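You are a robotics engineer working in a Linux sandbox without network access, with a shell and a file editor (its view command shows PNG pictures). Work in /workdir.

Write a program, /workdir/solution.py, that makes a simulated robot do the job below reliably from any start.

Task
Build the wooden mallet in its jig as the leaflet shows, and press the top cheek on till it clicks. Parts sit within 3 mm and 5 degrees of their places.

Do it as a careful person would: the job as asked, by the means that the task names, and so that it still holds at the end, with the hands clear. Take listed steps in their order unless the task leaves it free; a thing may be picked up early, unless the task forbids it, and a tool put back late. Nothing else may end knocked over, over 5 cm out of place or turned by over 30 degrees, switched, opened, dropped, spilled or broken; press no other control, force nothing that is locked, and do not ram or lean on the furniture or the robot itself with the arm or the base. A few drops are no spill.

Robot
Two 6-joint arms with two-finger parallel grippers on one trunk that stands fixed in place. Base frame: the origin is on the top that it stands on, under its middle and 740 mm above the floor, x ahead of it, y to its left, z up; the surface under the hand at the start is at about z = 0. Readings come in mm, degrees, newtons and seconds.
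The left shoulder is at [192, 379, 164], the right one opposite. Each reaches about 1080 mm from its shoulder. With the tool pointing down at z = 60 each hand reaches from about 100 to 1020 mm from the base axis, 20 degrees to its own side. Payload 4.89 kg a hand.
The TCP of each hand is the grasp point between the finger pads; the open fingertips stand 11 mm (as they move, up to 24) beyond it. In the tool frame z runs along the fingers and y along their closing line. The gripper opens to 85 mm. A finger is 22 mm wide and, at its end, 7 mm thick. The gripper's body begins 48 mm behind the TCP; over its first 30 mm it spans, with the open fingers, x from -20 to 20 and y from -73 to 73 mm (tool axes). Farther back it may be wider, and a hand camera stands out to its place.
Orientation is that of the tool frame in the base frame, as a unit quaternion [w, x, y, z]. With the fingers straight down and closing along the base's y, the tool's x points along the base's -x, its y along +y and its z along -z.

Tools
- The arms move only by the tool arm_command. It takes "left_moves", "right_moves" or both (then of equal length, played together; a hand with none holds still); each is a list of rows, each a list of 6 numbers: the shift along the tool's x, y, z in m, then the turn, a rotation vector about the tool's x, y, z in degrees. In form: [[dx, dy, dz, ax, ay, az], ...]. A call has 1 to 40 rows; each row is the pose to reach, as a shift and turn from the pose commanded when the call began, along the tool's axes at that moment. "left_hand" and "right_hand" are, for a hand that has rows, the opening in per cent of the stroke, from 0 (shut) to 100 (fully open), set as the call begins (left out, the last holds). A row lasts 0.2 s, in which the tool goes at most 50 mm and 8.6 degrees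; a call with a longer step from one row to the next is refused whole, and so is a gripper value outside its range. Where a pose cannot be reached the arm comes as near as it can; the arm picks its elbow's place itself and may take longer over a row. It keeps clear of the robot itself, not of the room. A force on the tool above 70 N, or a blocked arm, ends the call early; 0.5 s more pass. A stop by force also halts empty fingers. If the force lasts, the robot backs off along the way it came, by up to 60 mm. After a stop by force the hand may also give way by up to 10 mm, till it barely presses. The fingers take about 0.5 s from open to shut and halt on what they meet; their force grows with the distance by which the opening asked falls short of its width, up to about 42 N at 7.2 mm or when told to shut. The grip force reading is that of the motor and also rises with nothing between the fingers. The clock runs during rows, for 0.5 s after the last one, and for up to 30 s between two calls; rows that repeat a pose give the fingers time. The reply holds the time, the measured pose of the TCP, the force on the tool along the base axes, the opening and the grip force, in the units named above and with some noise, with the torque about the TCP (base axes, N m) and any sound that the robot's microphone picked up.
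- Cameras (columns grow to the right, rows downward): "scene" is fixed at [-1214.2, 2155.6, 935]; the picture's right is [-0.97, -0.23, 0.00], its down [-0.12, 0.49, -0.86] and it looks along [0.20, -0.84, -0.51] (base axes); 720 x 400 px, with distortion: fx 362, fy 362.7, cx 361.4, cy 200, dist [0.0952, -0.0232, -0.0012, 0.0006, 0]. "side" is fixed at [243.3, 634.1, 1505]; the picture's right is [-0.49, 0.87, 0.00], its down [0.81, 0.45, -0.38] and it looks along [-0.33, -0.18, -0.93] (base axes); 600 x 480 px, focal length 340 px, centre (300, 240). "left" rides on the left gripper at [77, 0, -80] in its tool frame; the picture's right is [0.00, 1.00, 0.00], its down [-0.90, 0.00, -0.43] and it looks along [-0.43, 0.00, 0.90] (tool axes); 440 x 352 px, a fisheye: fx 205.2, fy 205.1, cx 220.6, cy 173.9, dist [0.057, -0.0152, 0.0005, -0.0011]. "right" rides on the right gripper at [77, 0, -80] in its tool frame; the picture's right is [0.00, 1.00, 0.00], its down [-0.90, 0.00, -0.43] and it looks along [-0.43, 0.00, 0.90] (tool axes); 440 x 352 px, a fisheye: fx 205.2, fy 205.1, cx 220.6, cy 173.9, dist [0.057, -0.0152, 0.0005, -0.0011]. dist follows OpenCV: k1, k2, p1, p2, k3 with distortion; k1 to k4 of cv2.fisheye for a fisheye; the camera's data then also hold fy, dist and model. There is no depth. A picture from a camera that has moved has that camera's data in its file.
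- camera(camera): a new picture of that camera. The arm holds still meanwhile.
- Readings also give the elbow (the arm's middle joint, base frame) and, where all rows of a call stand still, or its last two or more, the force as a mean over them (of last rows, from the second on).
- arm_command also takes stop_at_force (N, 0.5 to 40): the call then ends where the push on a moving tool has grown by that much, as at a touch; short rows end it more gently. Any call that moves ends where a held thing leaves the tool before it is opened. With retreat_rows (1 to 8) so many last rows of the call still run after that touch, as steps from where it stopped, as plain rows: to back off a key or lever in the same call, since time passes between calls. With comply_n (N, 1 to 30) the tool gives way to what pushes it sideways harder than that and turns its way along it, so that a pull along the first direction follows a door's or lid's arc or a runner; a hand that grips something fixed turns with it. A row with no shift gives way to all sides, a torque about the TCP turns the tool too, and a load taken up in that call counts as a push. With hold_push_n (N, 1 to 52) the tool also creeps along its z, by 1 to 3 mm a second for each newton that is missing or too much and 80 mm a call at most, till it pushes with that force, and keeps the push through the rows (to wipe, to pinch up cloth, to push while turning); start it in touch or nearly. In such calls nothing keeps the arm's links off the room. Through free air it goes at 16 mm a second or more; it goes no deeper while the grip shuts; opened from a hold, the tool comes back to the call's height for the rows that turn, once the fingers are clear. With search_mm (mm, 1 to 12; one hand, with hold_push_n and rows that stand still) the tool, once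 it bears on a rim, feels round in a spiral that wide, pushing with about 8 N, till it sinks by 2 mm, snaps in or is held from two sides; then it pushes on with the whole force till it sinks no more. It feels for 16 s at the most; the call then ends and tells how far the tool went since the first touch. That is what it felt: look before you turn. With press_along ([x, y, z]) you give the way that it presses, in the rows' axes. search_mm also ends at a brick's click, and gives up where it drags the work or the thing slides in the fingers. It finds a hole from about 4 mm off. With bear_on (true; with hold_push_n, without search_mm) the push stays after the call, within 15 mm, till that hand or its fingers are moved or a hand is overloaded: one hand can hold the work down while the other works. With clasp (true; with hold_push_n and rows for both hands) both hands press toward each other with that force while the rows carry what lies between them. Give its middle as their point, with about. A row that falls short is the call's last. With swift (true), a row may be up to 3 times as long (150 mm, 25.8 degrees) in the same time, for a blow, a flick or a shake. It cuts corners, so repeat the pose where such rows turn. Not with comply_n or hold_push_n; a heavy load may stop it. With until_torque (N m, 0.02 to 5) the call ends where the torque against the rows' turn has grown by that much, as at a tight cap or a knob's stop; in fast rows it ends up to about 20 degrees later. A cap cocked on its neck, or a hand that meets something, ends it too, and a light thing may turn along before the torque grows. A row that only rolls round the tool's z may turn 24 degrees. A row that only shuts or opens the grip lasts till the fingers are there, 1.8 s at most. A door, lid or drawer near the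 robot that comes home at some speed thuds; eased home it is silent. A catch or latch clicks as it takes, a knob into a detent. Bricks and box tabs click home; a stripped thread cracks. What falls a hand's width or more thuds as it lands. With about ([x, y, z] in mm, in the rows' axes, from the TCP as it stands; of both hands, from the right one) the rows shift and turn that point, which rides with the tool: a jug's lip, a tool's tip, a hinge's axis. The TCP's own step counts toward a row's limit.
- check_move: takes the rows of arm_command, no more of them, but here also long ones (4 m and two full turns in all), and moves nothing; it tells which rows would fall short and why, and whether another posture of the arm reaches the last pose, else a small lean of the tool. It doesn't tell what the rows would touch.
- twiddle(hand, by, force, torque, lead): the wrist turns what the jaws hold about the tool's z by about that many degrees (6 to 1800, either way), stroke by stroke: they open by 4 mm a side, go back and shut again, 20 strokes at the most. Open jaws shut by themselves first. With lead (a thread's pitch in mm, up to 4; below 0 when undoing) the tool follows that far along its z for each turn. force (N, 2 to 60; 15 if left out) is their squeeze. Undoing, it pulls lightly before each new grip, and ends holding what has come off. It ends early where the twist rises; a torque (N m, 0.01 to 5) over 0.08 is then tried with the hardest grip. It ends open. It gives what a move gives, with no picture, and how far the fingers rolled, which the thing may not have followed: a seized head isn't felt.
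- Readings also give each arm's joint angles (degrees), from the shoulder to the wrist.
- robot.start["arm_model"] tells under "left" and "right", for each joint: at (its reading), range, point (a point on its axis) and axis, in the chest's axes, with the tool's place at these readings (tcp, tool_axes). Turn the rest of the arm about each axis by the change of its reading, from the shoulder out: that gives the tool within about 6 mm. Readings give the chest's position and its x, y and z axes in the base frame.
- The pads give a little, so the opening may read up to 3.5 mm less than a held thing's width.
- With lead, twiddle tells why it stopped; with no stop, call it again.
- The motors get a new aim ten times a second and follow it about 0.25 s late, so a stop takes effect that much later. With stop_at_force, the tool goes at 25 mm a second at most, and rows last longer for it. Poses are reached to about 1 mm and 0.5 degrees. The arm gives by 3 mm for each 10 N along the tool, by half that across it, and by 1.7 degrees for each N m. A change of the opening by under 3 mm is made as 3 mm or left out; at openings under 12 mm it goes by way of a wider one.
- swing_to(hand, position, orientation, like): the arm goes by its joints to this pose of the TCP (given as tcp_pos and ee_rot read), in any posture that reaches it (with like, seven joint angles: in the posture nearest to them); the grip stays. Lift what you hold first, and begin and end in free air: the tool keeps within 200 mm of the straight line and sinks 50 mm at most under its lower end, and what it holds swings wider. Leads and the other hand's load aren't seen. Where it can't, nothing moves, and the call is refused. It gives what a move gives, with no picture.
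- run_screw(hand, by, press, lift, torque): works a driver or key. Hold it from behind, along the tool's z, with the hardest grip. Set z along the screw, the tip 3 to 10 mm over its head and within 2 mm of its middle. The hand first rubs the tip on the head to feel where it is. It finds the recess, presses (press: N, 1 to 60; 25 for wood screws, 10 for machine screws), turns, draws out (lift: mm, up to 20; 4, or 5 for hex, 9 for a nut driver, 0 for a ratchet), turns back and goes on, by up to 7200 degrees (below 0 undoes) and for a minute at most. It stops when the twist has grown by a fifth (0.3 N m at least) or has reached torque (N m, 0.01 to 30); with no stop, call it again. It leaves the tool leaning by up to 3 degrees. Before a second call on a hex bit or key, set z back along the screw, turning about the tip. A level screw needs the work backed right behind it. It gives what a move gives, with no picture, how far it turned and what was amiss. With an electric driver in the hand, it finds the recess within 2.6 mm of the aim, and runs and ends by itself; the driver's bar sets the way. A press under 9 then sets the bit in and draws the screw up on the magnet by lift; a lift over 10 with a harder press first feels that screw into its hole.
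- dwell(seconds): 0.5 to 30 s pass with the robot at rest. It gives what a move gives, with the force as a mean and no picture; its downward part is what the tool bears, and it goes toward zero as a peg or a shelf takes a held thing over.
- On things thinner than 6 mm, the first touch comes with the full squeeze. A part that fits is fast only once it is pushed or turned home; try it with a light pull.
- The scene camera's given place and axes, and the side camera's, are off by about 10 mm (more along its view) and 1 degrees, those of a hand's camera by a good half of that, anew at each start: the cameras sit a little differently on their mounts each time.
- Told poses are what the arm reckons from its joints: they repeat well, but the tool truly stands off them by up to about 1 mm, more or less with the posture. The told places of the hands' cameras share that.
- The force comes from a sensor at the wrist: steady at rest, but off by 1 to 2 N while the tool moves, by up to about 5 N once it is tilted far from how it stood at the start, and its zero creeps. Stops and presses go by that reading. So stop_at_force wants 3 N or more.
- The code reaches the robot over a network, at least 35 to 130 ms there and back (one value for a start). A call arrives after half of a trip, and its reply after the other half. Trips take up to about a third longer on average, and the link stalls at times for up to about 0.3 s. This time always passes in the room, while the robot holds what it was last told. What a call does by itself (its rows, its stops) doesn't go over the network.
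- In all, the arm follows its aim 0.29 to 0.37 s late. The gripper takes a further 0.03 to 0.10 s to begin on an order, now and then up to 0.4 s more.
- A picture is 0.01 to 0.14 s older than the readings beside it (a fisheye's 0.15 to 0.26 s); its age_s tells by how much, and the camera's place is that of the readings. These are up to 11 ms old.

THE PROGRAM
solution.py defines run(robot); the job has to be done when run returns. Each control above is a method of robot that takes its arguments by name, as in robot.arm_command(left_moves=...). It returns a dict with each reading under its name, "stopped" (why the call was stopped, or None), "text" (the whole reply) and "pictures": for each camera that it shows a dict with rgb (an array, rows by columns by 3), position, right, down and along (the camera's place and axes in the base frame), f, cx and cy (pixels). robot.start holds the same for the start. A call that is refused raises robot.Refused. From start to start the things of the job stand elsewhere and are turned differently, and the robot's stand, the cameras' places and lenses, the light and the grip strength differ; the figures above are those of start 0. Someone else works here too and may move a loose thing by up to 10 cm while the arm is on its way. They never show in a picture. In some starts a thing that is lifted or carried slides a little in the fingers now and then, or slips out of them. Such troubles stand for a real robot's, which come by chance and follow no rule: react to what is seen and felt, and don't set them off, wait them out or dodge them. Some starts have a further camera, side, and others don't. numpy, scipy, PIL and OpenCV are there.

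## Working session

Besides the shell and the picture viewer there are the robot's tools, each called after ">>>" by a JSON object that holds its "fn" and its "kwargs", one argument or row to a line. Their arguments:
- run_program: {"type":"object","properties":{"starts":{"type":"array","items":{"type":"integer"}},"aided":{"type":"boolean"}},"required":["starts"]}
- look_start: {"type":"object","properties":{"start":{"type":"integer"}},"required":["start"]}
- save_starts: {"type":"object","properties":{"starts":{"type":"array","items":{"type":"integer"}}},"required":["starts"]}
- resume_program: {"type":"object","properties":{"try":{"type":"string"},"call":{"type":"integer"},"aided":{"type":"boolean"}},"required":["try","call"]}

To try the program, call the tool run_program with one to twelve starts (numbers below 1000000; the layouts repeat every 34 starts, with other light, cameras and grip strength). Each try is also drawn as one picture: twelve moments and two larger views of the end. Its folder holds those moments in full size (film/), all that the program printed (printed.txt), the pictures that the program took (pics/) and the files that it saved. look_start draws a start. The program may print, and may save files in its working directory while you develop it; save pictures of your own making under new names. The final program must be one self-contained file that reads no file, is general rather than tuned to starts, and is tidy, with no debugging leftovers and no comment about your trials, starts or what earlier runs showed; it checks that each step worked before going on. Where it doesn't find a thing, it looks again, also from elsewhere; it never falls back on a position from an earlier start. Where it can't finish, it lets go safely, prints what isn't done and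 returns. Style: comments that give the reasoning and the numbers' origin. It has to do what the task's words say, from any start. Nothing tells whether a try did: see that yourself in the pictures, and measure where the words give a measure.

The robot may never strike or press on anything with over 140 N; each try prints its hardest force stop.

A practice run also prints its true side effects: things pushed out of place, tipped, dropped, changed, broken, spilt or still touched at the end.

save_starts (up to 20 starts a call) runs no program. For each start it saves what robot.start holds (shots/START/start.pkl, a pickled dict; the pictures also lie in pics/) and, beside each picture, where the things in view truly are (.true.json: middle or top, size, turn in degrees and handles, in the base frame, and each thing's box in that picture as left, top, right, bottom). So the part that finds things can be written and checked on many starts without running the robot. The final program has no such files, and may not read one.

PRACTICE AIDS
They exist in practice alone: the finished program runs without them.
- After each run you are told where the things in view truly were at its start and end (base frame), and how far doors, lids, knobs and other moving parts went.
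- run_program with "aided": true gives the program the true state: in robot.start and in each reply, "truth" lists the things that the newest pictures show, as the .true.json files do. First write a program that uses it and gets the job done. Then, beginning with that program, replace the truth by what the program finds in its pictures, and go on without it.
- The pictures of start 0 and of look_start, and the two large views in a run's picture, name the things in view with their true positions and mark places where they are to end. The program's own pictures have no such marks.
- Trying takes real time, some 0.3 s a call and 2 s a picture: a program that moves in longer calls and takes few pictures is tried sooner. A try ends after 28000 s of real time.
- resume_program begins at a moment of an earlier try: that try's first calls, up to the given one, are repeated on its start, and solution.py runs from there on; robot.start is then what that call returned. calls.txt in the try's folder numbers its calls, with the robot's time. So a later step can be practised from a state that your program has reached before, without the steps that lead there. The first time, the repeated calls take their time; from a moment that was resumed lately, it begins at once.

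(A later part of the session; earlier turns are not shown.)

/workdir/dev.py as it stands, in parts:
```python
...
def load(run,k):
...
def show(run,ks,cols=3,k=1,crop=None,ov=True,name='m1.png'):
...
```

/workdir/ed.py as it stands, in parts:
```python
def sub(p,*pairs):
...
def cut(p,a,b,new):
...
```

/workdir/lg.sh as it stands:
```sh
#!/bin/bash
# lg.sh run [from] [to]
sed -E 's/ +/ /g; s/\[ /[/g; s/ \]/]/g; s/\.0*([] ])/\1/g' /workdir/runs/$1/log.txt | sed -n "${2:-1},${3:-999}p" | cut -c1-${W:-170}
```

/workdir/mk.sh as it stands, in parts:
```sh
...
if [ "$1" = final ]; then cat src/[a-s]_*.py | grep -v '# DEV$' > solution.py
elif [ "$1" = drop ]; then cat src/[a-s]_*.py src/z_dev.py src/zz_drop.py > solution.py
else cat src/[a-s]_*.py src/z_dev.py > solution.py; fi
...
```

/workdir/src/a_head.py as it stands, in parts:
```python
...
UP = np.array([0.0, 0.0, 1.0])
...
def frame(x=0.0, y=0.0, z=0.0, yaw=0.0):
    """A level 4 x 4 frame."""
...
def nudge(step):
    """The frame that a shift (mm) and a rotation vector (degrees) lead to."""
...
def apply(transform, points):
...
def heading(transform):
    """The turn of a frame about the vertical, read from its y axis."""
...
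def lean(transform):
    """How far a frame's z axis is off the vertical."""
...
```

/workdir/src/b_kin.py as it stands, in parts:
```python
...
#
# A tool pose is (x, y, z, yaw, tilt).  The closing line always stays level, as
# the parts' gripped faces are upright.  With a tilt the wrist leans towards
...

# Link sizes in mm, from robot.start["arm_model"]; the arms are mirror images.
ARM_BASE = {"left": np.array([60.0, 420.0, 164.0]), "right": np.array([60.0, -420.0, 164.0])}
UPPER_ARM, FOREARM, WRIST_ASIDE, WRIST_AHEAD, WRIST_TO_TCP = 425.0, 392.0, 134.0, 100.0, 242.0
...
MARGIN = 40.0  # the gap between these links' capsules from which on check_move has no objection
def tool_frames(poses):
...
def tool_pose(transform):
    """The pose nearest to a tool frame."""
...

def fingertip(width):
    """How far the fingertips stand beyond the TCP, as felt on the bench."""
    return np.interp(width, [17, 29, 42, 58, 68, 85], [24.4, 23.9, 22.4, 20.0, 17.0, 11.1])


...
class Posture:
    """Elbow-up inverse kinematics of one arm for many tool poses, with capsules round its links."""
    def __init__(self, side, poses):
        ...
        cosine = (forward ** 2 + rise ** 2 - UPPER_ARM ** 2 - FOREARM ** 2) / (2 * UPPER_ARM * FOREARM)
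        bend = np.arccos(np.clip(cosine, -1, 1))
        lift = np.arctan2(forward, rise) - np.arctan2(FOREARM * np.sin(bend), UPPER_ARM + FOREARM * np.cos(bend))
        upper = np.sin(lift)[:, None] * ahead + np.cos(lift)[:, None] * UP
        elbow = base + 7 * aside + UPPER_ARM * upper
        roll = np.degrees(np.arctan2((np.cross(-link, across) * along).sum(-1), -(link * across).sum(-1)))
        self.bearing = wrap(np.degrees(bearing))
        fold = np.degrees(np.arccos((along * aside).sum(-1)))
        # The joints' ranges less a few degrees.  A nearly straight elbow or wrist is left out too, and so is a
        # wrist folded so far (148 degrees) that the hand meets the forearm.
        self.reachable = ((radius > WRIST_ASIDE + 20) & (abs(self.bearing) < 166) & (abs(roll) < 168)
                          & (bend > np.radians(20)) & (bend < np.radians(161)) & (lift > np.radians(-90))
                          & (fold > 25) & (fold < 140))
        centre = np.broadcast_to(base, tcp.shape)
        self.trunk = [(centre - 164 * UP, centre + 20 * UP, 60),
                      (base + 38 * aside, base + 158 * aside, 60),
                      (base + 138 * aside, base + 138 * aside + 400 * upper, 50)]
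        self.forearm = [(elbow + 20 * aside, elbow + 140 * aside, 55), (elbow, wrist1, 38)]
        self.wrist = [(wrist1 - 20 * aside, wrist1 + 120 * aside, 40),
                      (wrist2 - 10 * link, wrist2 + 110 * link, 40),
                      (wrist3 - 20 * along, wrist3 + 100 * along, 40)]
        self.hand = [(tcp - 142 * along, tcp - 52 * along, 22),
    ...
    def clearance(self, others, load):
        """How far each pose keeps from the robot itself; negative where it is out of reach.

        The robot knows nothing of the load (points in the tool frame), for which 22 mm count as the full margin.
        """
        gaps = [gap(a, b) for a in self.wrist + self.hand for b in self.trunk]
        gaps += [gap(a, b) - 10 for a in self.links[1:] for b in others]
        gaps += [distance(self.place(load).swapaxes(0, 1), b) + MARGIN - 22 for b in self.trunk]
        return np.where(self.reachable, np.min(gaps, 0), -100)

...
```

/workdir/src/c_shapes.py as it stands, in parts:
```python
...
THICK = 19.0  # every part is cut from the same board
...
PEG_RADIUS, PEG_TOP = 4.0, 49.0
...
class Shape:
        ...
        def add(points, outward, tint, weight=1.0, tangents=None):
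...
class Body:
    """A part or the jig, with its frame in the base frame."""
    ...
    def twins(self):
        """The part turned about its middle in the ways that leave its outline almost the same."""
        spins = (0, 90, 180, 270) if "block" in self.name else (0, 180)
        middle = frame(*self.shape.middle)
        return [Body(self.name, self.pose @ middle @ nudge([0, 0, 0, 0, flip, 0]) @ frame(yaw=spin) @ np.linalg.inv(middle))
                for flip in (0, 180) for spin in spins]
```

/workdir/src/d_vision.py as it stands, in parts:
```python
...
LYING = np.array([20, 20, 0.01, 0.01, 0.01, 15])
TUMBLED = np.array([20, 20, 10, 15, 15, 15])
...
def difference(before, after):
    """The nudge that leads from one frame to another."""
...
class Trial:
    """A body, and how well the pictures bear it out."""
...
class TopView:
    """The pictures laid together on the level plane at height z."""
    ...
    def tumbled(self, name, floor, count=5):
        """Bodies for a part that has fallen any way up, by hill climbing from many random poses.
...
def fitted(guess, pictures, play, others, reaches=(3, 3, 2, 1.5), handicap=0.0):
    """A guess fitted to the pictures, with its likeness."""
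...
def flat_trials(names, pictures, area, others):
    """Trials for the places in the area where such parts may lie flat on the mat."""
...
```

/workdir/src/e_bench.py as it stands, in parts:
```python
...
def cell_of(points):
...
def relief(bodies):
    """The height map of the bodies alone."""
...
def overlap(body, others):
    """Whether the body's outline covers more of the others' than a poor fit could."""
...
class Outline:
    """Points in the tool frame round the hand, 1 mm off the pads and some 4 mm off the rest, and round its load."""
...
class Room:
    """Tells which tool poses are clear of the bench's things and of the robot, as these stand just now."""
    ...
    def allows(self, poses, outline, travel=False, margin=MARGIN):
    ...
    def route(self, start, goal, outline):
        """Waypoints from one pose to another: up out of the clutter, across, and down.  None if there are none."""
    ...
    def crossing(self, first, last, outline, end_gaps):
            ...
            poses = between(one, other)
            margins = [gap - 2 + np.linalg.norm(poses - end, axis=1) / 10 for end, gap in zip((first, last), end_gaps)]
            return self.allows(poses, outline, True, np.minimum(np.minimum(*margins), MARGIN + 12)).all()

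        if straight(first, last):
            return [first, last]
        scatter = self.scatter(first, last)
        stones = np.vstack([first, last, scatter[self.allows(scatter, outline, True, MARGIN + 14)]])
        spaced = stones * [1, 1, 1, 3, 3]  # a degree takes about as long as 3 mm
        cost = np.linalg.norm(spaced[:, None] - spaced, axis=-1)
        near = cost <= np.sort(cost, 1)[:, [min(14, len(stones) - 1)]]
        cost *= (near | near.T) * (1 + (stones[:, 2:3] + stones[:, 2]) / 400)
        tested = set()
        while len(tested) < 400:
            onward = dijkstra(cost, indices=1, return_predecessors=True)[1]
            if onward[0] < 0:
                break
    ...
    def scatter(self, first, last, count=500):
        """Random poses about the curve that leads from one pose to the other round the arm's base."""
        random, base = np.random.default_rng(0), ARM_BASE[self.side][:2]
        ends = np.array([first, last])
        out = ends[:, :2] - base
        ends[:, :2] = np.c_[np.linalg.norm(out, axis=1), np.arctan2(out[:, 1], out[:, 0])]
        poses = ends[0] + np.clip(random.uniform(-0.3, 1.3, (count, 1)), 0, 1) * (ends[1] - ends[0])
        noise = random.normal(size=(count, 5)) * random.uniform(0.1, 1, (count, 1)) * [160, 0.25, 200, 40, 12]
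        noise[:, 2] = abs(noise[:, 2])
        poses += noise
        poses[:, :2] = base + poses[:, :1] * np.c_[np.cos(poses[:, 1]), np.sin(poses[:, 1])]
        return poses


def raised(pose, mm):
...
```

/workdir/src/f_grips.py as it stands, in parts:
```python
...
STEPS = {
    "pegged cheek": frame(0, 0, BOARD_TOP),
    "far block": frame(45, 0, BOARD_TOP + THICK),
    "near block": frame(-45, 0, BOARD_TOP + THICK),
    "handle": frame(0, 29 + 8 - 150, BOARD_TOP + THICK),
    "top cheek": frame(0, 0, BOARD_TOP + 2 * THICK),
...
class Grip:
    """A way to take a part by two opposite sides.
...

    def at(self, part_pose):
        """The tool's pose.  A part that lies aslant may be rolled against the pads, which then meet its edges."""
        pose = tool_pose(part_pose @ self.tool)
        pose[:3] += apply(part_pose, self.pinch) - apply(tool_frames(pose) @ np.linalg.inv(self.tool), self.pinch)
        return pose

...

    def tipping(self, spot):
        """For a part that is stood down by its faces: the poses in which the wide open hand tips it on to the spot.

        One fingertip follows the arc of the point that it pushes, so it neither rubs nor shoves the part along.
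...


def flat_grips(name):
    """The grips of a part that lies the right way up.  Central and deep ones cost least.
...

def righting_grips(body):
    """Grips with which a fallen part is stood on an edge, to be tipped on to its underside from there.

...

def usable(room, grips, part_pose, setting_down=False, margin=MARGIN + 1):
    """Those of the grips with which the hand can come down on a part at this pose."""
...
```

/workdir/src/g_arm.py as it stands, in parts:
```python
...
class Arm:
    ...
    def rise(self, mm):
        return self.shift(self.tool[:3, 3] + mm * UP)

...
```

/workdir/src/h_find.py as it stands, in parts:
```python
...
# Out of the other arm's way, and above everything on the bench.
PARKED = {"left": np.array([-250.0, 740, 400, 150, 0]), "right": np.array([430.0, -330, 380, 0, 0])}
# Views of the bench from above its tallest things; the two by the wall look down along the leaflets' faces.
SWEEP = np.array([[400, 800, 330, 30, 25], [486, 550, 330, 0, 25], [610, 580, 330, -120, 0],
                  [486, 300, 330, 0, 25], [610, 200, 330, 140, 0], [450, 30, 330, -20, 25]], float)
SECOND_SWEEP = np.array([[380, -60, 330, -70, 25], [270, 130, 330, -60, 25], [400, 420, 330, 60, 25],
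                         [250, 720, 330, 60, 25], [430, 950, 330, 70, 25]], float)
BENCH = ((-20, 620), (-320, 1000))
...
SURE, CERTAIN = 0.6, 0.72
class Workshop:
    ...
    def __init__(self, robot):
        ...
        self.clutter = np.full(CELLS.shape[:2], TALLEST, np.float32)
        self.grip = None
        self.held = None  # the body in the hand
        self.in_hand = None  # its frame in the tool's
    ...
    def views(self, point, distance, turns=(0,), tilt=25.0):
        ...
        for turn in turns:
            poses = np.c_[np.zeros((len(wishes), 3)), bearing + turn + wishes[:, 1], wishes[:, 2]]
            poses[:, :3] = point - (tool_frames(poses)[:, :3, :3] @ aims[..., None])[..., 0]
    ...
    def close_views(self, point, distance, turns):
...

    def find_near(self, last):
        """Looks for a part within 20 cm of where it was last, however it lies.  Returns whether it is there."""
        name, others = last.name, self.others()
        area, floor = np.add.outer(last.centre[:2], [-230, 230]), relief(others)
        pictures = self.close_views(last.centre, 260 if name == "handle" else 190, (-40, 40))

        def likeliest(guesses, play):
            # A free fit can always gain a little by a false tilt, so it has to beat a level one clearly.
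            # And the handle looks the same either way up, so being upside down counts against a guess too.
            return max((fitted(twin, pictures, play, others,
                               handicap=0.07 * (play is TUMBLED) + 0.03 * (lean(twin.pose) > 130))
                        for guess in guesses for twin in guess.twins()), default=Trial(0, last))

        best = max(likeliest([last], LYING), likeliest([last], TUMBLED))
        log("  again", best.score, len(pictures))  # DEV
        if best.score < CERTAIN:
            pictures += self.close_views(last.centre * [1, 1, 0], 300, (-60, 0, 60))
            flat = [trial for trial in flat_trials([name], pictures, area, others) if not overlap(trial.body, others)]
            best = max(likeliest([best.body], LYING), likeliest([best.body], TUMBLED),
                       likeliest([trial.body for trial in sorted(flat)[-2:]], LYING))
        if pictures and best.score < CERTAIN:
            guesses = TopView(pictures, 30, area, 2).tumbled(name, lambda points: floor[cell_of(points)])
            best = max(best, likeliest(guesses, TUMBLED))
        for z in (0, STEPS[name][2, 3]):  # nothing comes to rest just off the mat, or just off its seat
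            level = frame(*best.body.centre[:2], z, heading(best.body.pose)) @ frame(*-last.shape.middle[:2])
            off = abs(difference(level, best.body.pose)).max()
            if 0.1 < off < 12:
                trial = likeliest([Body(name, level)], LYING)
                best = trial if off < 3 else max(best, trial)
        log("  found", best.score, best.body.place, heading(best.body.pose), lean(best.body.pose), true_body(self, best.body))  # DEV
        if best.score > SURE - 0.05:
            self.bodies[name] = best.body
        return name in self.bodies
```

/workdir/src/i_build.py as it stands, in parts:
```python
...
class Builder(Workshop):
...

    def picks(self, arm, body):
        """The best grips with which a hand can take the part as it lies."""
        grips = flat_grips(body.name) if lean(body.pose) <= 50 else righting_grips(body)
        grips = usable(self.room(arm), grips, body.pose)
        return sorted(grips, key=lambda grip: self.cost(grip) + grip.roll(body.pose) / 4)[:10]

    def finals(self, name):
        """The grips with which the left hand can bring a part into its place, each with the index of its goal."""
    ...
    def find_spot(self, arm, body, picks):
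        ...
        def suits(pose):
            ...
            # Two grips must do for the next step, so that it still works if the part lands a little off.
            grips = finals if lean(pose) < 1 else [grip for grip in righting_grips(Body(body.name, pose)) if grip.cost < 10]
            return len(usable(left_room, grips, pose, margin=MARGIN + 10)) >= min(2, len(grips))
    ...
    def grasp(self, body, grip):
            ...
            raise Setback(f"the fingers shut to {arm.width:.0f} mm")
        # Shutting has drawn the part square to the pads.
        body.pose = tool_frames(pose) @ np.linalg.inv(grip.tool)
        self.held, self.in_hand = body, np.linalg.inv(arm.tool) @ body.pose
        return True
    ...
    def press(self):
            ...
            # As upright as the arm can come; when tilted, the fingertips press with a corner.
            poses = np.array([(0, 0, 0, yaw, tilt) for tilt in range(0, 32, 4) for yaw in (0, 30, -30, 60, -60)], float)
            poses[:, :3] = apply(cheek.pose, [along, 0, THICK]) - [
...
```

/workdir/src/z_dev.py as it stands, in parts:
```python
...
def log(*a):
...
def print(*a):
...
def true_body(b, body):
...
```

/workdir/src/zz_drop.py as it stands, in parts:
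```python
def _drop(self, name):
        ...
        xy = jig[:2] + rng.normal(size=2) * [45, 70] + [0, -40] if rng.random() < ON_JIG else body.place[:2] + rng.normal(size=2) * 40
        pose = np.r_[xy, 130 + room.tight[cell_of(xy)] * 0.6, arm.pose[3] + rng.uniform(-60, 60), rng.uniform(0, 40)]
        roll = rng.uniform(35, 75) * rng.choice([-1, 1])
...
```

```bash
cd /workdir; cat dev.py ed.py; cat py; ls runs | tail -30; W=200 ./lg.sh 017_start1 | tail -40
```

```text
import pickle,glob,sys,time
exec(''.join(open(f'/workdir/src/{n}.py').read() for n in sorted(x[13:-3] for x in glob.glob('/workdir/src/[a-s]_*.py'))))
from mont import sheet
log=print
np.set_printoptions(precision=2,suppress=True,linewidth=150)
def mkpics(o,cams=None):
    cams=cams or {'left':Camera(),'right':Camera()}
    return [Picture(r['pic'],cams[r['side']],r['tool'],r['width'],[(a[0],b[0],c) for a,b,c in Posture(r['side'],tool_pose(r['tool'])).trunk]) for r in o],cams
def overlay(pic,bodies,k=2,crop=None,reach=2):
    im=cv2.resize(pic.rgb.astype(np.uint8),None,fx=k,fy=k,interpolation=cv2.INTER_CUBIC)
    for b in bodies:
        m=Match(pic,b,bodies,reach,True)
        if not m.count:continue
        for u,f,o in zip(pic.project(apply(b.pose,m.points)),m.found,m.offset):
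            cv2.circle(im,tuple(np.rint(((u+.5)*k-.5)*8).astype(int)),8,(0,255,255) if f and abs(o)<.8 else (255,0,255) if f else (255,0,0),-1,cv2.LINE_AA,3)
    return im if crop is None else im[crop[1]*k:crop[3]*k,crop[0]*k:crop[2]*k]
def load(run,k):
    d=pickle.load(open(f'/workdir/runs/{run}/shot{k:03d}.pkl','rb'));cam=Camera();cam.mount=d['mount']
    T=d['told'];p=Picture(dict(rgb=d['rgb'],f=d['focal'][0],fy=d['focal'][1],cx=d['centre'][0],cy=d['centre'][1],dist=d['dist'],right=T[:3,0],down=T[:3,1],along=T[:3,2],position=T[:3,3]),cam,d['tool'],d['width'],d['links'])
    p.width=d['width'];p.held=d['held'];p.truth=d['truth']
    return p,{n:Body(n,q) for n,q in d['bodies'].items()}
def show(run,ks,cols=3,k=1,crop=None,ov=True,name='m1.png'):
    ims=[]
    for i in ks:
        p,B=load(run,i);im=overlay(p,list(B.values()) if ov else [],k,crop).copy();cv2.putText(im,str(i),(5,20),0,.6,(255,255,0),2);ims.append(im)
    sheet(ims,cols,name)
def crop(p,B,pt,k=3,r=70,ov=True):
    u=p.project(np.array(pt,float)).astype(int);x,y=np.clip(u[0]-r,0,440-2*r),np.clip(u[1]-r,0,352-2*r)
    return overlay(p,list(B.values()) if ov else [],k,(x,y,x+2*r,y+2*r))
def sub(p,*pairs):
    p='/workdir/src/'+p;s=open(p).read()
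    for a,b in pairs:
        assert s.count(a)==1,(p,a,s.count(a))
        s=s.replace(a,b)
    open(p,'w').write(s)
def cut(p,a,b,new):
    p='/workdir/src/'+p;s=open(p).read()
    i=s.index(a);j=s.index(b,i+1) if b else len(s)
    open(p,'w').write(s[:i]+new+s[j:])
#!/bin/bash
cd /workdir; PYTHONPATH=/workdir:$PYTHONPATH exec python3 "$@"
010_start2
010_start3
011_start10
011_start2
011_start3
012_start10
012_start2
012_start3
012_start4
012_start5
012_start6
013_start10
013_start14
013_start26
013_start3
013_start30
013_start4
014_start10
014_start14
014_start15
014_start19
014_start25
014_start4
014_start9
015_start15
016_start0
017_start1
017_start11
017_start22
017_start7
 gripped -0.1 [-0.5 0.3 1.2] [-0.17 -0.15 0.61 -0.12 -0.2]
[41] fresh 0.9 true [1.1 0.4 0.6] tilt 90
 way [359 736 85 215 -0] [330 751 84 209 -0] [330 751 84 209 -0]
[42] hold 0.93 [1.38 0.77 -0.09 0.05 -0.07 -0.16] true [1.2 0.5 0.6] tilt 90
[43][44] again 0.89 2
 found 0.89 [341.72 723.48 0] 118.95 0 true [0.4 -0.7 0.5] tilt 0
 misfit far block [24.15 258.36 -31.02 -0 0 119.02]
far block direct [-1.19 0 25.17 -0 15] 72.0
[45] mark pegged cheek 0.86 [272.59 465.23 12] -0.17
[46] over 0.92 [-0.34 -0.19 0 0 -0 -0.07]
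 gripped 0.1 [-1 -0.4 -0.5] [-0.02 -0.43 0.13 -0.22 0.03]
[47] fresh 0.95 true [1.2 0 0.5] tilt 0
[48] hold 0.86 [0.37 -0.03 -0.62 -0.02 0.06 0.03] true [0.5 -0.4 -0.3] tilt 0
 way [343 722 50 119 15] [345 489 125 9 12] [330 464 122 2 17] [316 465 111 -0 15] [316 465 111 -0 15]
[49] hold 0.9 [-0.85 -0.08 -3.47 -0 4.21 0.08] SLID true [0 0.1 0.6] tilt 4
[50] hold 0.9 [0.09 0.37 0.16 -0.01 0.14 -0] true [0.2 0.8 0.4] tilt 0
 down [0.08 0.36 -0.65] [-0.01 0.09]
[51][52] again 0.95 2
 found 0.95 [317.61 465.32 31] -0.21 0 true [0.3 0.7 0.5] tilt 0
 misfit far block [0.37 0.18 0 -0 -0 -0.13]
[53][54] again 0.9 2
 found 0.9 [383.9 184.19 0] -15.09 0 true [1.3 0.7 0.5] tilt 180
[55] over 0.86 [0.54 -0.04 0 -0 -0 -0.08]
 gripped 0.1 [-0.7 -0.1 2.9] [0.15 -0.01 0.63 0.21 -0.03]
[56] fresh 0.97 true [0.7 0.5 0.5] tilt 180
 way [392 182 50 -15 15] [413 208 130 -69 4] [413 208 130 -69 4]
 > 393.9 heard: thud
DROPPED near block [412.82 207.73 130 -68.61 4.19] -37.99
[57][58] again 0.15 2
[59][60][61] found 0.84 [406.53 184.96 0] 155.31 0 true [-0.9 0 0.5] tilt 180
 misfit near block [179.66 -280.07 -30.97 -0 0.01 155.39]
near block direct [11.57 0 25.82 -0 30] 72.0
[62] mark pegged cheek 0.88 [273.14 465.41 12] 0.2
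[63] over 0.92 [-0.99 0.02 0 0 -0 0.26]
 gripped 0.1 [-0.7 0.1 0.7] [-0.59 -0.01 -0.02 0.02 0.01]
[64] fresh 0.89 true [0 -0.4 0.5] tilt 180
[65] hold 0.98 [0.24 0.21 -0.12 0.03 0.09 -0.05] true [-0.3 -0.9 -0.1] tilt 180
 no way [396.8 189 50.4 155.6 30.01] [240.22 465.11 111.8 0.24 30.01]
!! near block: there is no clear way
!! Not done: there is nowhere to set the near block down Parts not built in: near block, handle, top cheek.
```

```bash
cd /workdir; W=200 ./lg.sh 017_start7 | tail -30; cat t5.py
```

```text
 gripped 0.85 [0.7 -0.4 1.4] [-0.35 -0.05 0.25 -0.2 -0.09]
[82] fresh 0.91 true [-0 -1 -0.5] tilt 180
[83] hold 0.92 [0.13 -0.59 0.43 0.57 0.01 0.07] true [0.4 -1 -0.3] tilt 180
 way [425 231 54 80 25] [301 149 119 88 22] [272 159 105 90 25] [272 159 105 90 25]
[84] hold 0.9 [0.16 -0.88 -1.66 -0.1 0.01 -0.13] true [-0.6 -0.9 -0] tilt 179
[85] hold 0.91 [0.35 -1.29 -0.93 0.4 0.01 -0.02] true [0.7 -0.8 -0.4] tilt 180
 down [0.44 -0.32 -0.4] [0.04 0.41]
[86][87] again 0.84 2
 found 0.84 [271.95 150.26 31] 0.23 0 true [0.1 -0.3 -0.5] tilt 180
 misfit handle [0.69 -1.88 0.01 -0 -0 0.24]
[88][89] again 0.81 2
 found 0.81 [271.88 150.18 31] 0.23 0 true [0.1 -0.2 -0.5] tilt 180
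 misfit handle [0.63 -1.96 0.01 -0 -0 0.25]
[90] over 0.93 [0.59 0.55 0 0 0 -0.18]
 gripped 0.85 [1.4 -1.4 1.3] [-0.17 0.1 -0.05 -0.08 -0.09]
[91][92] again 0.83 2
 found 0.83 [271.74 152.29 31] 0.13 0 true [0.3 -0.3 -0.5] tilt 180
 misfit handle [0.48 0.15 0.01 -0 -0 0.14]
[93][94] again 0.99 2
 found 0.99 [196.42 -90.71 -0] 30.88 0 true [0.4 -0.5 0.5] tilt 0
[95] over 0.98 [-0.22 -0.12 -0 0 0 -0.02]
 gripped 0.1 [0.7 0.1 0.4] [-0.02 0.28 0.03 0.02 -0.09]
[96] fresh 0.96 true [1.1 -0 0.5] tilt 0
 way [199 -89 50 31 15] [224 -64 93 26 17] [310 169 137 3 8] [310 169 137 3 8]
 > 625.6 stopped in row 8 (left hand): the held thing left the tool; the commanded pose is now the measured one
harness the arm did not get to its goal (stopped in row 8 (left hand): the held thing left the tool; the commanded pose is now the measured one)
[97][98] again 0.15 2
[99][100][101] found 0.59 [258.87 -18.19 29.02] -2.5 65.46 true [4.4 -2.9 -8.3] tilt 46
 misfit top cheek [-12.34 -283.33 -20.97 65.24 -5.54 -4.85]
!! Not done: neither hand can get at the top cheek Parts not built in: top cheek.
from truth import *
def scene(s):
    T=things(s);B=bodies_of(T);cl=np.zeros(CELLS.shape[:2],np.float32)
    sl=[t['centre'][1] for t in T if t['name'].startswith('new sand')]
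    jy=sl[0]+490 if sl else 265 if s==7 else None
    if jy is None: jy=round((B['handle'].place[1]+115-65)/100)*100+65
    B['jig']=Body('jig',frame(272,jy))
    cl[np.linalg.norm(CELLS-[260,jy-490],axis=-1)<26]=84
    cl[(abs(CELLS[...,0]-290)<120)&(abs(CELLS[...,1]-jy+810)<140)]=250
    L=[t for t in T if t['name']=='mallet leaflet']
    x,y,yaw=(*L[0]['centre'][:2],L[0]['yaw']+90) if L else (max(570,B['handle'].place[0]+165),jy-150,0)
    q=(CELLS-[x,y])@frame(yaw=yaw)[:2,:2]
    cl=np.maximum(cl,np.where(abs(q[...,1])<215,np.clip((q[...,0]+100)*2.5,0,280),0)).astype(np.float32)
    cl[CELLS[...,0]<-50]=280;cl[np.linalg.norm(CELLS-[60,420],axis=-1)<150]=0
    return B,cl
class FakeArm:
    def __init__(s,side):s.side=side
def builder(s):
    b=Builder.__new__(Builder);b.left,b.right=FakeArm('left'),FakeArm('right');b.arm=b.left
    b.bodies,b.clutter=scene(s);b.built=[];b.held=None;b.mishaps=[];b.o=[]
    b.use=lambda arm:None;b.sight=lambda n,p:b.bodies['jig'].pose
    def take(body,grip):b.cur=body;b.grip=grip;return True
    def seat(goal):b.cur.pose=goal;b.o.append(d(b.grip))
    def put(spot):b.cur.pose=spot if b.grip.width==THICK else spot@b.grip.stance;b.o.append('>'+d(b.grip))
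    b.take,b.seat,b.put_down=take,seat,put;b.check_lift=lambda:0
    return b
d=lambda g:f"t{tool_pose(g.tool)[4]:.0f}"+('' if g.firm else 'S')+('' if g.opening-g.width>10 else 'n')
def plan(s):
    b=builder(s);t=time.time()
    for n in STEPS:
        if n not in b.bodies:b.o.append('?');b.bodies[n]=Body(n,goals(n,b.bodies['jig'].pose)[0])
        for _ in range(4):
            if abs(b.misfit(n)).max()<1:break
            try:b.advance(b.bodies[n])
            except Failure as f:b.o.append('FAIL');b.bodies[n].pose=goals(n,b.bodies['jig'].pose)[0]
        b.built.append(n);b.o.append('|')
    return f"{s} {b.bodies['jig'].place[1]:.0f} {' '.join(b.o)} {time.time()-t:.0f}s"
import truth,dev
globals()['Builder'].advance.__globals__['log']=lambda *a:0
if __name__=='__main__':
    import multiprocessing as mp
    with mp.Pool(4) as p:
        for r in p.imap(plan,range(34)):print(r,flush=True)
```

```bash
cd /workdir; cat > /tmp/a.py <<'E'
from dev import *
show('017_start7',[97,98,99,100,101],3,1)
cl=np.load('runs/017_start1/clutter.npy').astype(np.float32)
p,B=load('017_start1',65)
g=[g for g in flat_grips('near block') if np.allclose(tool_pose(g.tool),[11.57,0,25.82,0,30],atol=.02) and g.opening==72][0]
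body=B['near block']
room=Room('left',cl,[b for n,b in B.items() if n!='near block'],Posture('right',PARKED['right']).links)
o=Outline(58.1,58.1,body.shape,np.linalg.inv(g.tool))
s=np.array([396.8,189,50.4,155.6,30.01]);e=np.array([240.22,465.11,111.8,0.24,30.01])
for pose in (s,e):
    col=raised(pose,np.arange(0,400,8))
    P=Posture('left',col);print(P.bearing[0],P.clearance(room.others,o.load)[:20],room.allows(col,o,True,0)[:20])
print(room.route(s,e,o))
print(room.route(raised(g.at(body.pose),0),e,o))
E
./py /tmp/a.py; nproc
```

```text
-11.0983902577604 [-100. -100. -100. -100. -100. -100. -100. -100. -100. -100. -100. -100. -100. -100. -100. -100. -100. -100. -100. -100.] [False False False False False False False False False False False False False False False False False False False False]
34.701077291313254 [96.06 94.45 92.38 90.71 88.31 86.06 84.05 82.27 80.7  79.31 78.08 77.02 76.09 75.29 74.61 74.03 73.56 73.18 72.89 72.69] [ True  True  True  True  True  True  True  True  True  True  True  True  True  True  True  True  True  True  True  True]
None
None
2
```

View /workdir/m1.png

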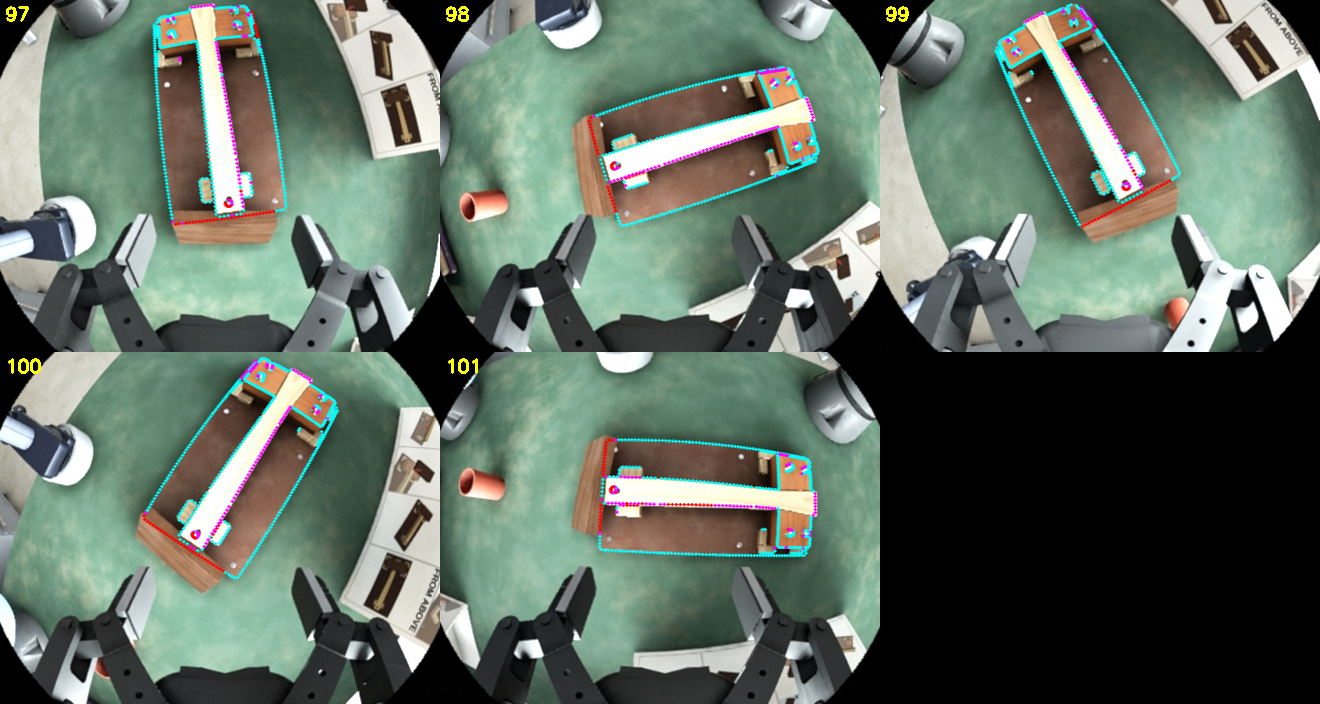

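```bash
cd /workdir; cp -r src src_v1; python3 - <<'E'
import pickle
d=pickle.load(open('shots/0/start.pkl','rb'))
m=d['arm_model']['left']
print(m.keys() if isinstance(m,dict) else type(m))
for j in m['joints']: print(j['at'],j['range'])
E
grep -n "tool_frames\|raised\|tool_pose\|pose\[[34]" src/[a-s]_*.py | grep -v DEV | cut -c1-170
```

```text
dict_keys(['at', 'range', 'point', 'axis', 'slides', 'tcp', 'tool_axes'])
src/b_kin.py:15:def tool_frames(poses):
src/b_kin.py:28:def tool_pose(transform):
src/b_kin.py:54:        self.tools = tool_frames(np.atleast_2d(poses))
src/e_bench.py:125:            column = raised(np.r_[pose[:3], bearing + wrap(pose[3] - bearing), pose[4]], np.arange(0, 400, 8))
src/e_bench.py:191:def raised(pose, mm):
src/f_grips.py:33:        pose = tool_pose(part_pose @ self.tool)
src/f_grips.py:34:        pose[:3] += apply(part_pose, self.pinch) - apply(tool_frames(pose) @ np.linalg.inv(self.tool), self.pinch)
src/f_grips.py:48:        tool = tool_frames(pose)[:3, :3]
src/f_grips.py:55:        return np.c_[arc - finger, np.tile(pose[3:], (len(arc), 1))]
src/f_grips.py:82:        tool = frame(*spot, 0, turn) @ tool_frames([back, 0, height, 0, tilt])
src/f_grips.py:113:            tool = tool_frames([*pinch, yaw, tilt]) @ frame(z=depth - fingertip(width))
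src/f_grips.py:131:        low[low] = room.allows(raised(poses[low], RISE), WIDE_OPEN, margin=margin)
src/f_grips.py:139:    start, goal = raised(grip.at(body.pose), LIFT), raised(grip.at(target), hover)
src/f_grips.py:142:            and room.route(raised(goal, RISE), raised(start, RISE - LIFT), WIDE_OPEN) is not None)
src/g_arm.py:27:        return tool_pose(self.tool)
src/g_arm.py:54:        return self.play(tool_frames(poses[1:] + 2 * poses[-1:]), **options)
src/h_find.py:89:            poses[:, :3] = point - (tool_frames(poses)[:, :3, :3] @ aims[..., None])[..., 0]
src/h_find.py:100:            arm.follow([raised(arm.pose, max(0, 340 - arm.pose[2]))])
src/i_build.py:162:            self.go(raised(pose, RISE + 10))
src/i_build.py:179:        self.go(raised(grip.at(body.pose), RISE))
src/i_build.py:192:        arm.follow([raised(pose, 35)])
src/i_build.py:200:        body.pose = tool_frames(pose) @ np.linalg.inv(grip.tool)
src/i_build.py:257:        return tool_pose(part_pose @ np.linalg.inv(self.in_hand))
src/i_build.py:271:            self.go(raised(self.carrying(goal), entry + LIFT))
src/i_build.py:276:                arm.follow([raised(self.carrying(goal), entry + 4)], 10, stop_at_force=8)
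src/i_build.py:311:        self.go(raised(self.carrying(standing), LIFT))
src/i_build.py:313:        arm.follow([raised(self.carrying(standing), LIFT / 2)], 10, stop_at_force=6)
src/i_build.py:340:                apply(tool_frames(pose), [-11 * (pose[4] > 0), 0, fingertip(0)]) for pose in poses]
src/i_build.py:342:                          & room.allows(raised(poses, RISE), outline, margin=MARGIN + 3)]
src/i_build.py:343:            pose = next((pose for pose in poses[:6] if self.travel(raised(pose, 30))), None)Traceback (most recent call last):
  File "<stdin>", line 5, in <module>
KeyError: 'joints'
```

```bash
cd /workdir; python3 - <<'E'
import pickle
d=pickle.load(open('shots/0/start.pkl','rb'))
m=d['arm_model']['left']
print(m['at'],m['range'])
E
cat t9.py | head -60; cat truth.py
```

```text
[-72.86, 8.36, 0.01, 92.82, 101.26, 89.99, -72.83] [[-170.0, 170.0], [-95.0, 112.0], [0.0, 0.0], [2.0, 164.0], [-66.0, 273.0], [-170.0, 170.0], [-175.0, 175.0]]
from t6 import *
def truth_off(p,b):
    T=p.truth;T=T['things'] if isinstance(T,dict) else T
    c=apply(b.pose,(0,0,24.5)) if b.shape.pegs else b.centre
    t=min(T,key=lambda t:np.linalg.norm(np.array(t['centre'])-c))
    return (np.array(t['centre'])-c).round(),t['tilt']
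def trial(run,ks,name,top_n=3):
    L=[load(run,k) for k in ks];P=[p for p,_ in L];B=L[-1][1];B.pop(name,None);known=list(B.values())
    x,y=[np.mean([p.pose[i,3] for p in P]) for i in (0,1)]
    t=time.time();top=TopView(P,30,((x-250,x+250),(y-250,y+250)),2);fl=relief(known)
    G=top.tumbled(name,lambda q:fl[cell_of(q)]);t1=time.time()
    R=sorted([(*fitted(tw,P,TUMBLED,known),i) for i,g in enumerate(G) for tw in g.twins()],key=lambda r:-r[0])
    print(run,name,f'{t1-t:.1f}s {time.time()-t1:.1f}s')
    for s,b,i in R[:top_n]:print(f'  {s:.2f} #{i}',b.centre.round(),round(heading(b.pose)),round(lean(b.pose)),*truth_off(P[-1],b))
    return P,R
if __name__=='__main__':
    trial('011_start2',range(81,86),'far block');trial('012_start3',range(54,59),'handle');trial('012_start4',range(140,145),'top cheek')
from dev import *
import json
def things(s):
    th={}
    for f in glob.glob(f'shots/{s}/pics/*.true.json'):
        for t in json.load(open(f))['things']:th[(t['name'],tuple(t['centre']))]=t
    return list(th.values())
def bodies_of(T):
    B={}
    for t in T:
        x,y,z=t['centre'];n=t['name'];yaw=t['yaw']+90
        if n.startswith('pegged'):B['pegged cheek']=Body('pegged cheek',frame(x,y,0,yaw))
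        if n.startswith('smooth'):B['top cheek']=Body('top cheek',frame(x,y,0,yaw))
        if n=='mallet handle':B['handle']=Body('handle',frame(x,y,0,yaw))
        if 'core' in n:
            k='far block' if t['tilt']<90 else 'near block'
            B[k]=Body(k,frame(x,y,0,yaw)@frame(5.9 if k[0]=='f' else -5.9))
    return B
if __name__=='__main__':
    for s in (0,7,9,20,12):
        print(s,[(t['name'],t['centre'],t['size'],t['yaw']) for t in things(s) if 'sleeve' in t['name'] or 'leaf' in t['name']])
    print({k:(b.place,heading(b.pose)) for k,b in bodies_of(things(0)).items()})
```

```bash
cd /workdir; cat > /tmp/e.py <<'E'
from ed import *
cut('b_kin.py','# A tool pose is','# Link sizes','''# A tool pose is (x, y, z, yaw, tilt, roll).  With a tilt the wrist leans towards
# the direction `yaw`, and the camera, on the other side, rises.  The roll is
# the slope of the closing line; only a part that lies aslant needs one.

''')
cut('b_kin.py','def tool_frames','def fingertip','''def tool_frames(poses):
    poses = np.asarray(poses, float)
    yaw, tilt, roll = np.radians(poses[..., 3]), np.radians(poses[..., 4:5]), np.radians(poses[..., 5:])
    ahead = np.stack([np.cos(yaw), np.sin(yaw), 0 * yaw], -1)
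    closing = np.cos(roll) * np.cross(UP, ahead) + np.sin(roll) * UP
    along = -np.cos(tilt) * np.cross(ahead, closing) - np.sin(tilt) * ahead
    result = np.zeros(poses.shape[:-1] + (4, 4))
    result[..., :3, :] = np.stack([np.cross(closing, along), closing, along, poses[..., :3]], -1)
    result[..., 3, 3] = 1
    return result


def tool_pose(transform):
    across, closing, along = transform[2, :3]
    return np.r_[transform[:3, 3], heading(transform), np.degrees([np.arctan2(across, -along), np.arcsin(closing)])]


def raised(poses, mm):
    """Poses higher up in the plane of the pads, which is straight up unless the hand is rolled."""
    upward = -tool_frames(poses * [1, 1, 1, 1, 0, 1])[..., :3, 2]
    return poses + np.asarray(mm)[..., None] * np.concatenate([upward, 0 * upward], -1)


def between(start, end, mm=12.0, degrees=4.0):
    """Evenly spaced poses after the start, up to the end."""
    count = max(1.0, np.linalg.norm(end[:3] - start[:3]) / mm, np.linalg.norm(end[3:] - start[3:]) / degrees)
    return np.linspace(start, end, 1 + int(np.ceil(count)))[1:]


''')
cut('b_kin.py','        # The joints\' ranges less','        centre = np','''        # Degrees to spare in the joints' ranges, less a few.  A nearly straight elbow or wrist is left out too,
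        # and so is a wrist folded so far (148 degrees) that the hand meets the forearm.
        self.slack = np.min([radius - WRIST_ASIDE - 20, 166 - abs(self.bearing), 168 - abs(roll), np.degrees(lift) + 90,
                             np.degrees(bend) - 20, 161 - np.degrees(bend), fold - 25, 140 - fold], 0)
''')
sub('b_kin.py',('''itself; negative where it is out of reach.

        The robot knows nothing of the load (points in the tool frame), for which 22 mm count as the full margin.
''','''itself.

        The robot knows nothing of the load (points in the tool frame), for which 22 mm count as the full margin.
        A joint's slack is counted in, a degree as 4 mm.
'''),('return np.where(self.reachable, np.min(gaps, 0), -100)','return np.min([*gaps, MARGIN + 4 * self.slack], 0)'))
cut('e_bench.py','\n\ndef raised(',None,'')
sub('e_bench.py',('pose[4]], np.arange','pose[4:]], np.arange'),
 ('stones * [1, 1, 1, 3, 3]','stones * [1, 1, 1, 3, 3, 3]'),
 ('size=(count, 5)) * random.uniform(0.1, 1, (count, 1)) * [160, 0.25, 200, 40, 12]','size=(count, 6)) * random.uniform(0.1, 1, (count, 1)) * [160, 0.25, 200, 40, 12, 0]'))
cut('f_grips.py','    def at(self','    def tipping','''    def at(self, part_pose):
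        return tool_pose(part_pose @ self.tool)

''')
sub('f_grips.py',('[back, 0, height, 0, tilt])','[back, 0, height, 0, tilt, 0])'))
cut('f_grips.py','def righting_grips','def usable','''def edge_grips(shape, foot, by_faces):
    """Grips with which a fallen part is stood on the edge that faces `foot`, to be tipped on to its underside.

    One that is on edge already is taken by its faces.  One that is upside down is taken by its sides with the
    wrist leaning back by some 25 degrees, and is then swung through a right angle.
    """
    edge = frame(*(shape.corners @ foot).max() * foot)
    stance = edge @ nudge([0, 0, 0, *90 * np.cross(UP, foot)]) @ np.linalg.inv(edge)
    centre, facing = apply(stance, shape.middle), np.degrees(np.arctan2(foot[1], foot[0]))
    if by_faces:
        width, depth = THICK, 9
        reach = 20 if shape.pegs else np.ptp(shape.corners @ np.cross(UP, foot)) / 2 - 8
        ways = [(centre + (centre[2] - 9) * UP + shift * np.cross(UP, foot), facing + turn, tilt, abs(shift) + abs(tilt))
                for shift in (0, -15, 15, -30, 30, -42, 42) if abs(shift) < reach
                for turn in (90, 270) for tilt in (0, 15, -15, 30, -30, 45)]
    else:
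        width, depth = (58.0 if foot[0] else 50.2), 1.5
        ways = [(centre + shift * UP, facing + 180, tilt, shift + abs(tilt - 65) + 40)
                for shift in (0, 8, 16) for tilt in (55, 60, 65, 72, 80)]
    back = np.linalg.inv(stance)
    return [Grip(back @ tool_frames([*pinch, yaw, tilt, 0]) @ frame(z=depth - fingertip(width)), apply(back, pinch),
                 width, spare, cost / 8, stance=stance)
            for pinch, yaw, tilt, cost in ways for spare in (24, 14, 8)]


def righting_grips(body):
    """The grips that bring a part a step nearer to lying flat, the right way up."""
    shape, slant = body.shape, lean(body.pose)
    feet = np.array([(1.0, 0, 0), (-1, 0, 0), (0, 1, 0), (0, -1, 0)])
    grips = [*flat_grips(body.name)] if slant < 65 else []
    if 20 < slant < 160:
        grips += edge_grips(shape, feet[(feet @ body.pose[2, :3]).argmin()], by_faces=True)
    if slant > 115:
        for foot in feet[:4 if "block" in body.name else 2]:
            grips += edge_grips(shape, foot, by_faces=False)
    return grips


def shifting_grips(body):
    """Grips with which a part that is upside down is moved as it lies, to where there is room to right it."""
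    flip = nudge([0, 0, THICK, 180, 0, 0])
    stance = frame(z=PEG_TOP - THICK if body.shape.pegs else 0) @ flip
    return [Grip(flip @ grip.tool, apply(flip, grip.pinch), grip.width, grip.opening - grip.width, grip.cost + 30,
                 stance=stance) for grip in flat_grips(body.name) if lean(body.pose) > 115]


''')
sub('g_arm.py',('return self.shift(self.tool[:3, 3] + mm * UP)','return self.shift(raised(self.pose, mm)[:3])'))
sub('h_find.py',('400, 150, 0]), "right": np.array([430.0, -330, 380, 0, 0])','400, 150, 0, 0]), "right": np.array([430.0, -330, 380, 0, 0, 0])'),
('''SWEEP = np.array([[400, 800, 330, 30, 25], [486, 550, 330, 0, 25], [610, 580, 330, -120, 0],
                  [486, 300, 330, 0, 25], [610, 200, 330, 140, 0], [450, 30, 330, -20, 25]], float)
SECOND_SWEEP = np.array([[380, -60, 330, -70, 25], [270, 130, 330, -60, 25], [400, 420, 330, 60, 25],
                         [250, 720, 330, 60, 25], [430, 950, 330, 70, 25]], float)''',
'''SWEEP = np.array([[400, 800, 330, 30, 25, 0], [486, 550, 330, 0, 25, 0], [610, 580, 330, -120, 0, 0],
                  [486, 300, 330, 0, 25, 0], [610, 200, 330, 140, 0, 0], [450, 30, 330, -20, 25, 0]], float)
SECOND_SWEEP = np.array([[380, -60, 330, -70, 25, 0], [270, 130, 330, -60, 25, 0], [400, 420, 330, 60, 25, 0],
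                         [250, 720, 330, 60, 25, 0], [430, 950, 330, 70, 25, 0]], float)'''),
('bearing + turn + wishes[:, 1], wishes[:, 2]]','bearing + turn + wishes[:, 1], wishes[:, 2], np.zeros(len(wishes))]'))
sub('i_build.py',('(0, 0, 0, yaw, tilt) for','(0, 0, 0, yaw, tilt, 0) for'),
('''        # Shutting has drawn the part square to the pads.
        body.pose = tool_frames(pose) @ np.linalg.inv(grip.tool)
''',''),
('[grip for grip in righting_grips(Body(body.name, pose)) if grip.cost < 10]','righting_grips(Body(body.name, pose))'))
cut('i_build.py','    def picks','    def finals','''    def picks(self, arm, body):
        """The best grips with which a hand can take the part as it lies."""
        grips = [grip for grip in righting_grips(body) + shifting_grips(body) if abs(grip.at(body.pose)[5]) < 55]
        grips = usable(self.room(arm, without=body.name), grips, body.pose)
        return sorted(grips, key=lambda grip: self.cost(grip) + abs(grip.at(body.pose)[5]) / 8)[:10]

''')
sub('zz_drop.py',('rng.uniform(0, 40)]','rng.uniform(0, 40), 0]'))
E
./py /tmp/e.py; cat > /tmp/a.py <<'E'
from dev import *
from collections import Counter
for n in STEPS:
  for label,rot in (('flat',[0,0,0]),('edge',[90,0,0]),('end',[0,90,0]),('over',[180,0,0])):
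    b=Body(n,nudge([0,0,0,*rot]));G=righting_grips(b)+shifting_grips(b);bad=Counter();oc={}
    for g in G:
        o=oc.setdefault((g.opening,g.width),None) or Outline(g.opening,g.width);oc[g.opening,g.width]=o
        P=apply(g.tool,o.points);d=max(s.depth(P).max() for s in b.shape.solids)
        if d>-1.5:bad[(round(g.width),round(tool_pose(g.stance@g.tool)[4]),)]+=1
    print(n,label,len(G),dict(bad))
E
./py /tmp/a.py
```

```text
pegged cheek flat 540 {(58, 36): 4}
pegged cheek edge 108 {}
pegged cheek end 108 {(19, 0): 18, (19, 15): 18, (19, -15): 18, (19, 30): 12, (19, -30): 12, (19, 45): 12}
pegged cheek over 630 {}
far block flat 648 {}
far block edge 108 {}
far block end 108 {}
far block over 828 {}
near block flat 648 {}
near block edge 108 {}
near block end 108 {}
near block over 828 {}
handle flat 648 {}
handle edge 36 {}
handle end 252 {}
handle over 738 {(58, 55): 18, (58, 60): 18, (58, 65): 18, (58, 72): 18, (58, 80): 18, (26, 0): 6, (26, 8): 6, (26, 15): 5, (26, 20): 5, (26, 25): 5, (26, 30): 5, (26, 36): 4, (26, -8): 6, (26, -15): 5}
top cheek flat 540 {}
top cheek edge 252 {}
top cheek end 108 {}
top cheek over 630 {}
```

```bash
cd /workdir; cat > /tmp/e.py <<'E'
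from ed import *
cut('f_grips.py','        width, depth = THICK, 9','    else:\n        width, depth = (58.0','''        # The fingertips keep clear of the pegs, which begin 16 mm from the cheek's ends.
        width, depth = THICK, 5 if shape.pegs and foot[0] else 9
        sideways = np.cross(UP, foot)
        reach = min(np.ptp(shape.corners @ sideways) / 2 - 8, 20 if shape.pegs else 50)
        ways = [(centre + (centre[2] - depth) * UP + shift * sideways, facing + turn, tilt, abs(shift) + abs(tilt))
                for shift in (0, -15, 15, -30, 30, -42, 42) if abs(shift) < reach
                for turn in (90, 270) for tilt in (0, 15, -15, 30, -30, 45)]
''')
cut('c_shapes.py','        middle = frame(*self.shape.middle)',None,'''        middle = frame(*self.shape.middle)
        twins = [Body(self.name, self.pose @ middle @ nudge([0, 0, 0, 0, flip, 0]) @ frame(yaw=spin) @ np.linalg.inv(middle))
                 for flip in (0, 180) for spin in spins]
        # The handle is the same either way up.
        return [twin for twin in twins if self.name != "handle" or lean(twin.pose) <= 90]


''')
cut('h_find.py','    def find_near',None,'''    def find_near(self, last):
        """Looks for a part within 20 cm of where it was last, however it lies.  Returns whether it is there."""
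        name, others = last.name, self.others()
        near, floor = 260 if name == "handle" else 190, relief(others)
        # Each look is from another side than the last one that ended in doubt.
        side = (0, 45, -45, 90, -90)[self.doubts % 5]

        def likeliest(guesses, *plays):
            # A free fit can always gain a little by a false tilt, so it has to beat a level one clearly.
            return max((fitted(twin, pictures, play, others, handicap=0.07 * (play is TUMBLED))
                        for guess in guesses for twin in guess.twins() for play in plays), default=Trial(0, last))

        def searched(best, radius):
            area = np.add.outer(best.body.centre[:2], [-radius, radius])
            flat = [trial for trial in flat_trials([name], pictures, area, others) if not overlap(trial.body, others)]
            best = max(likeliest([best.body], LYING, TUMBLED),
                       likeliest([trial.body for trial in sorted(flat)[-2:]], LYING))
            if pictures and best.score < CERTAIN:
                guesses = TopView(pictures, 30, area, 2).tumbled(name, lambda points: floor[cell_of(points)])
                best = max(best, likeliest(guesses, TUMBLED))
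            return best

        pictures = self.close_views(last.centre, near, (side - 40, side + 40))
        best = likeliest([last], LYING, TUMBLED)
        log("  again", best.score, len(pictures))  # DEV
        if best.score < CERTAIN:
            pictures += self.close_views(last.centre * [1, 1, 0], 300, (side + 60, side, side - 60))
            best = searched(Trial(0, last), 230)
            log("  wide", best.score, best.body.centre, lean(best.body.pose))  # DEV
            if best.score > SURE - 0.2 and (best.score < CERTAIN or lean(best.body.pose) > 1):
                pictures = self.close_views(best.body.centre, near, (side - 70, side, side + 70)) or pictures
                best = searched(best, 130)
        for z in (0, STEPS[name][2, 3]):  # nothing comes to rest just off the mat, or just off its seat
            level = frame(*best.body.centre[:2], z, heading(best.body.pose)) @ frame(*-last.shape.middle[:2])
            off = abs(difference(level, best.body.pose)).max()
            if 0.1 < off < 12:
                trial = likeliest([Body(name, level)], LYING)
                best = trial if off < 3 else max(best, trial)
        log("  found", best.score, best.body.place, heading(best.body.pose), lean(best.body.pose), true_body(self, best.body))  # DEV
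        self.doubts += best.score < CERTAIN
        if best.score > SURE - 0.05:
            self.bodies[name] = best.body
        return name in self.bodies
''')
sub('h_find.py',("        self.grip = None\n","        self.doubts = 0  # how many looks have not been quite sure\n        self.grip = None\n"))
E
./py /tmp/e.py; ./py /tmp/a.py | grep -v '{}'
```

```text
pegged cheek flat 540 {(58, 36): 4}
pegged cheek end 108 {(19, 45): 6}
handle over 738 {(58, 55): 18, (58, 60): 18, (58, 65): 18, (58, 72): 18, (58, 80): 18, (26, 0): 6, (26, 8): 6, (26, 15): 5, (26, 20): 5, (26, 25): 5, (26, 30): 5, (26, 36): 4, (26, -8): 6, (26, -15): 5}
```

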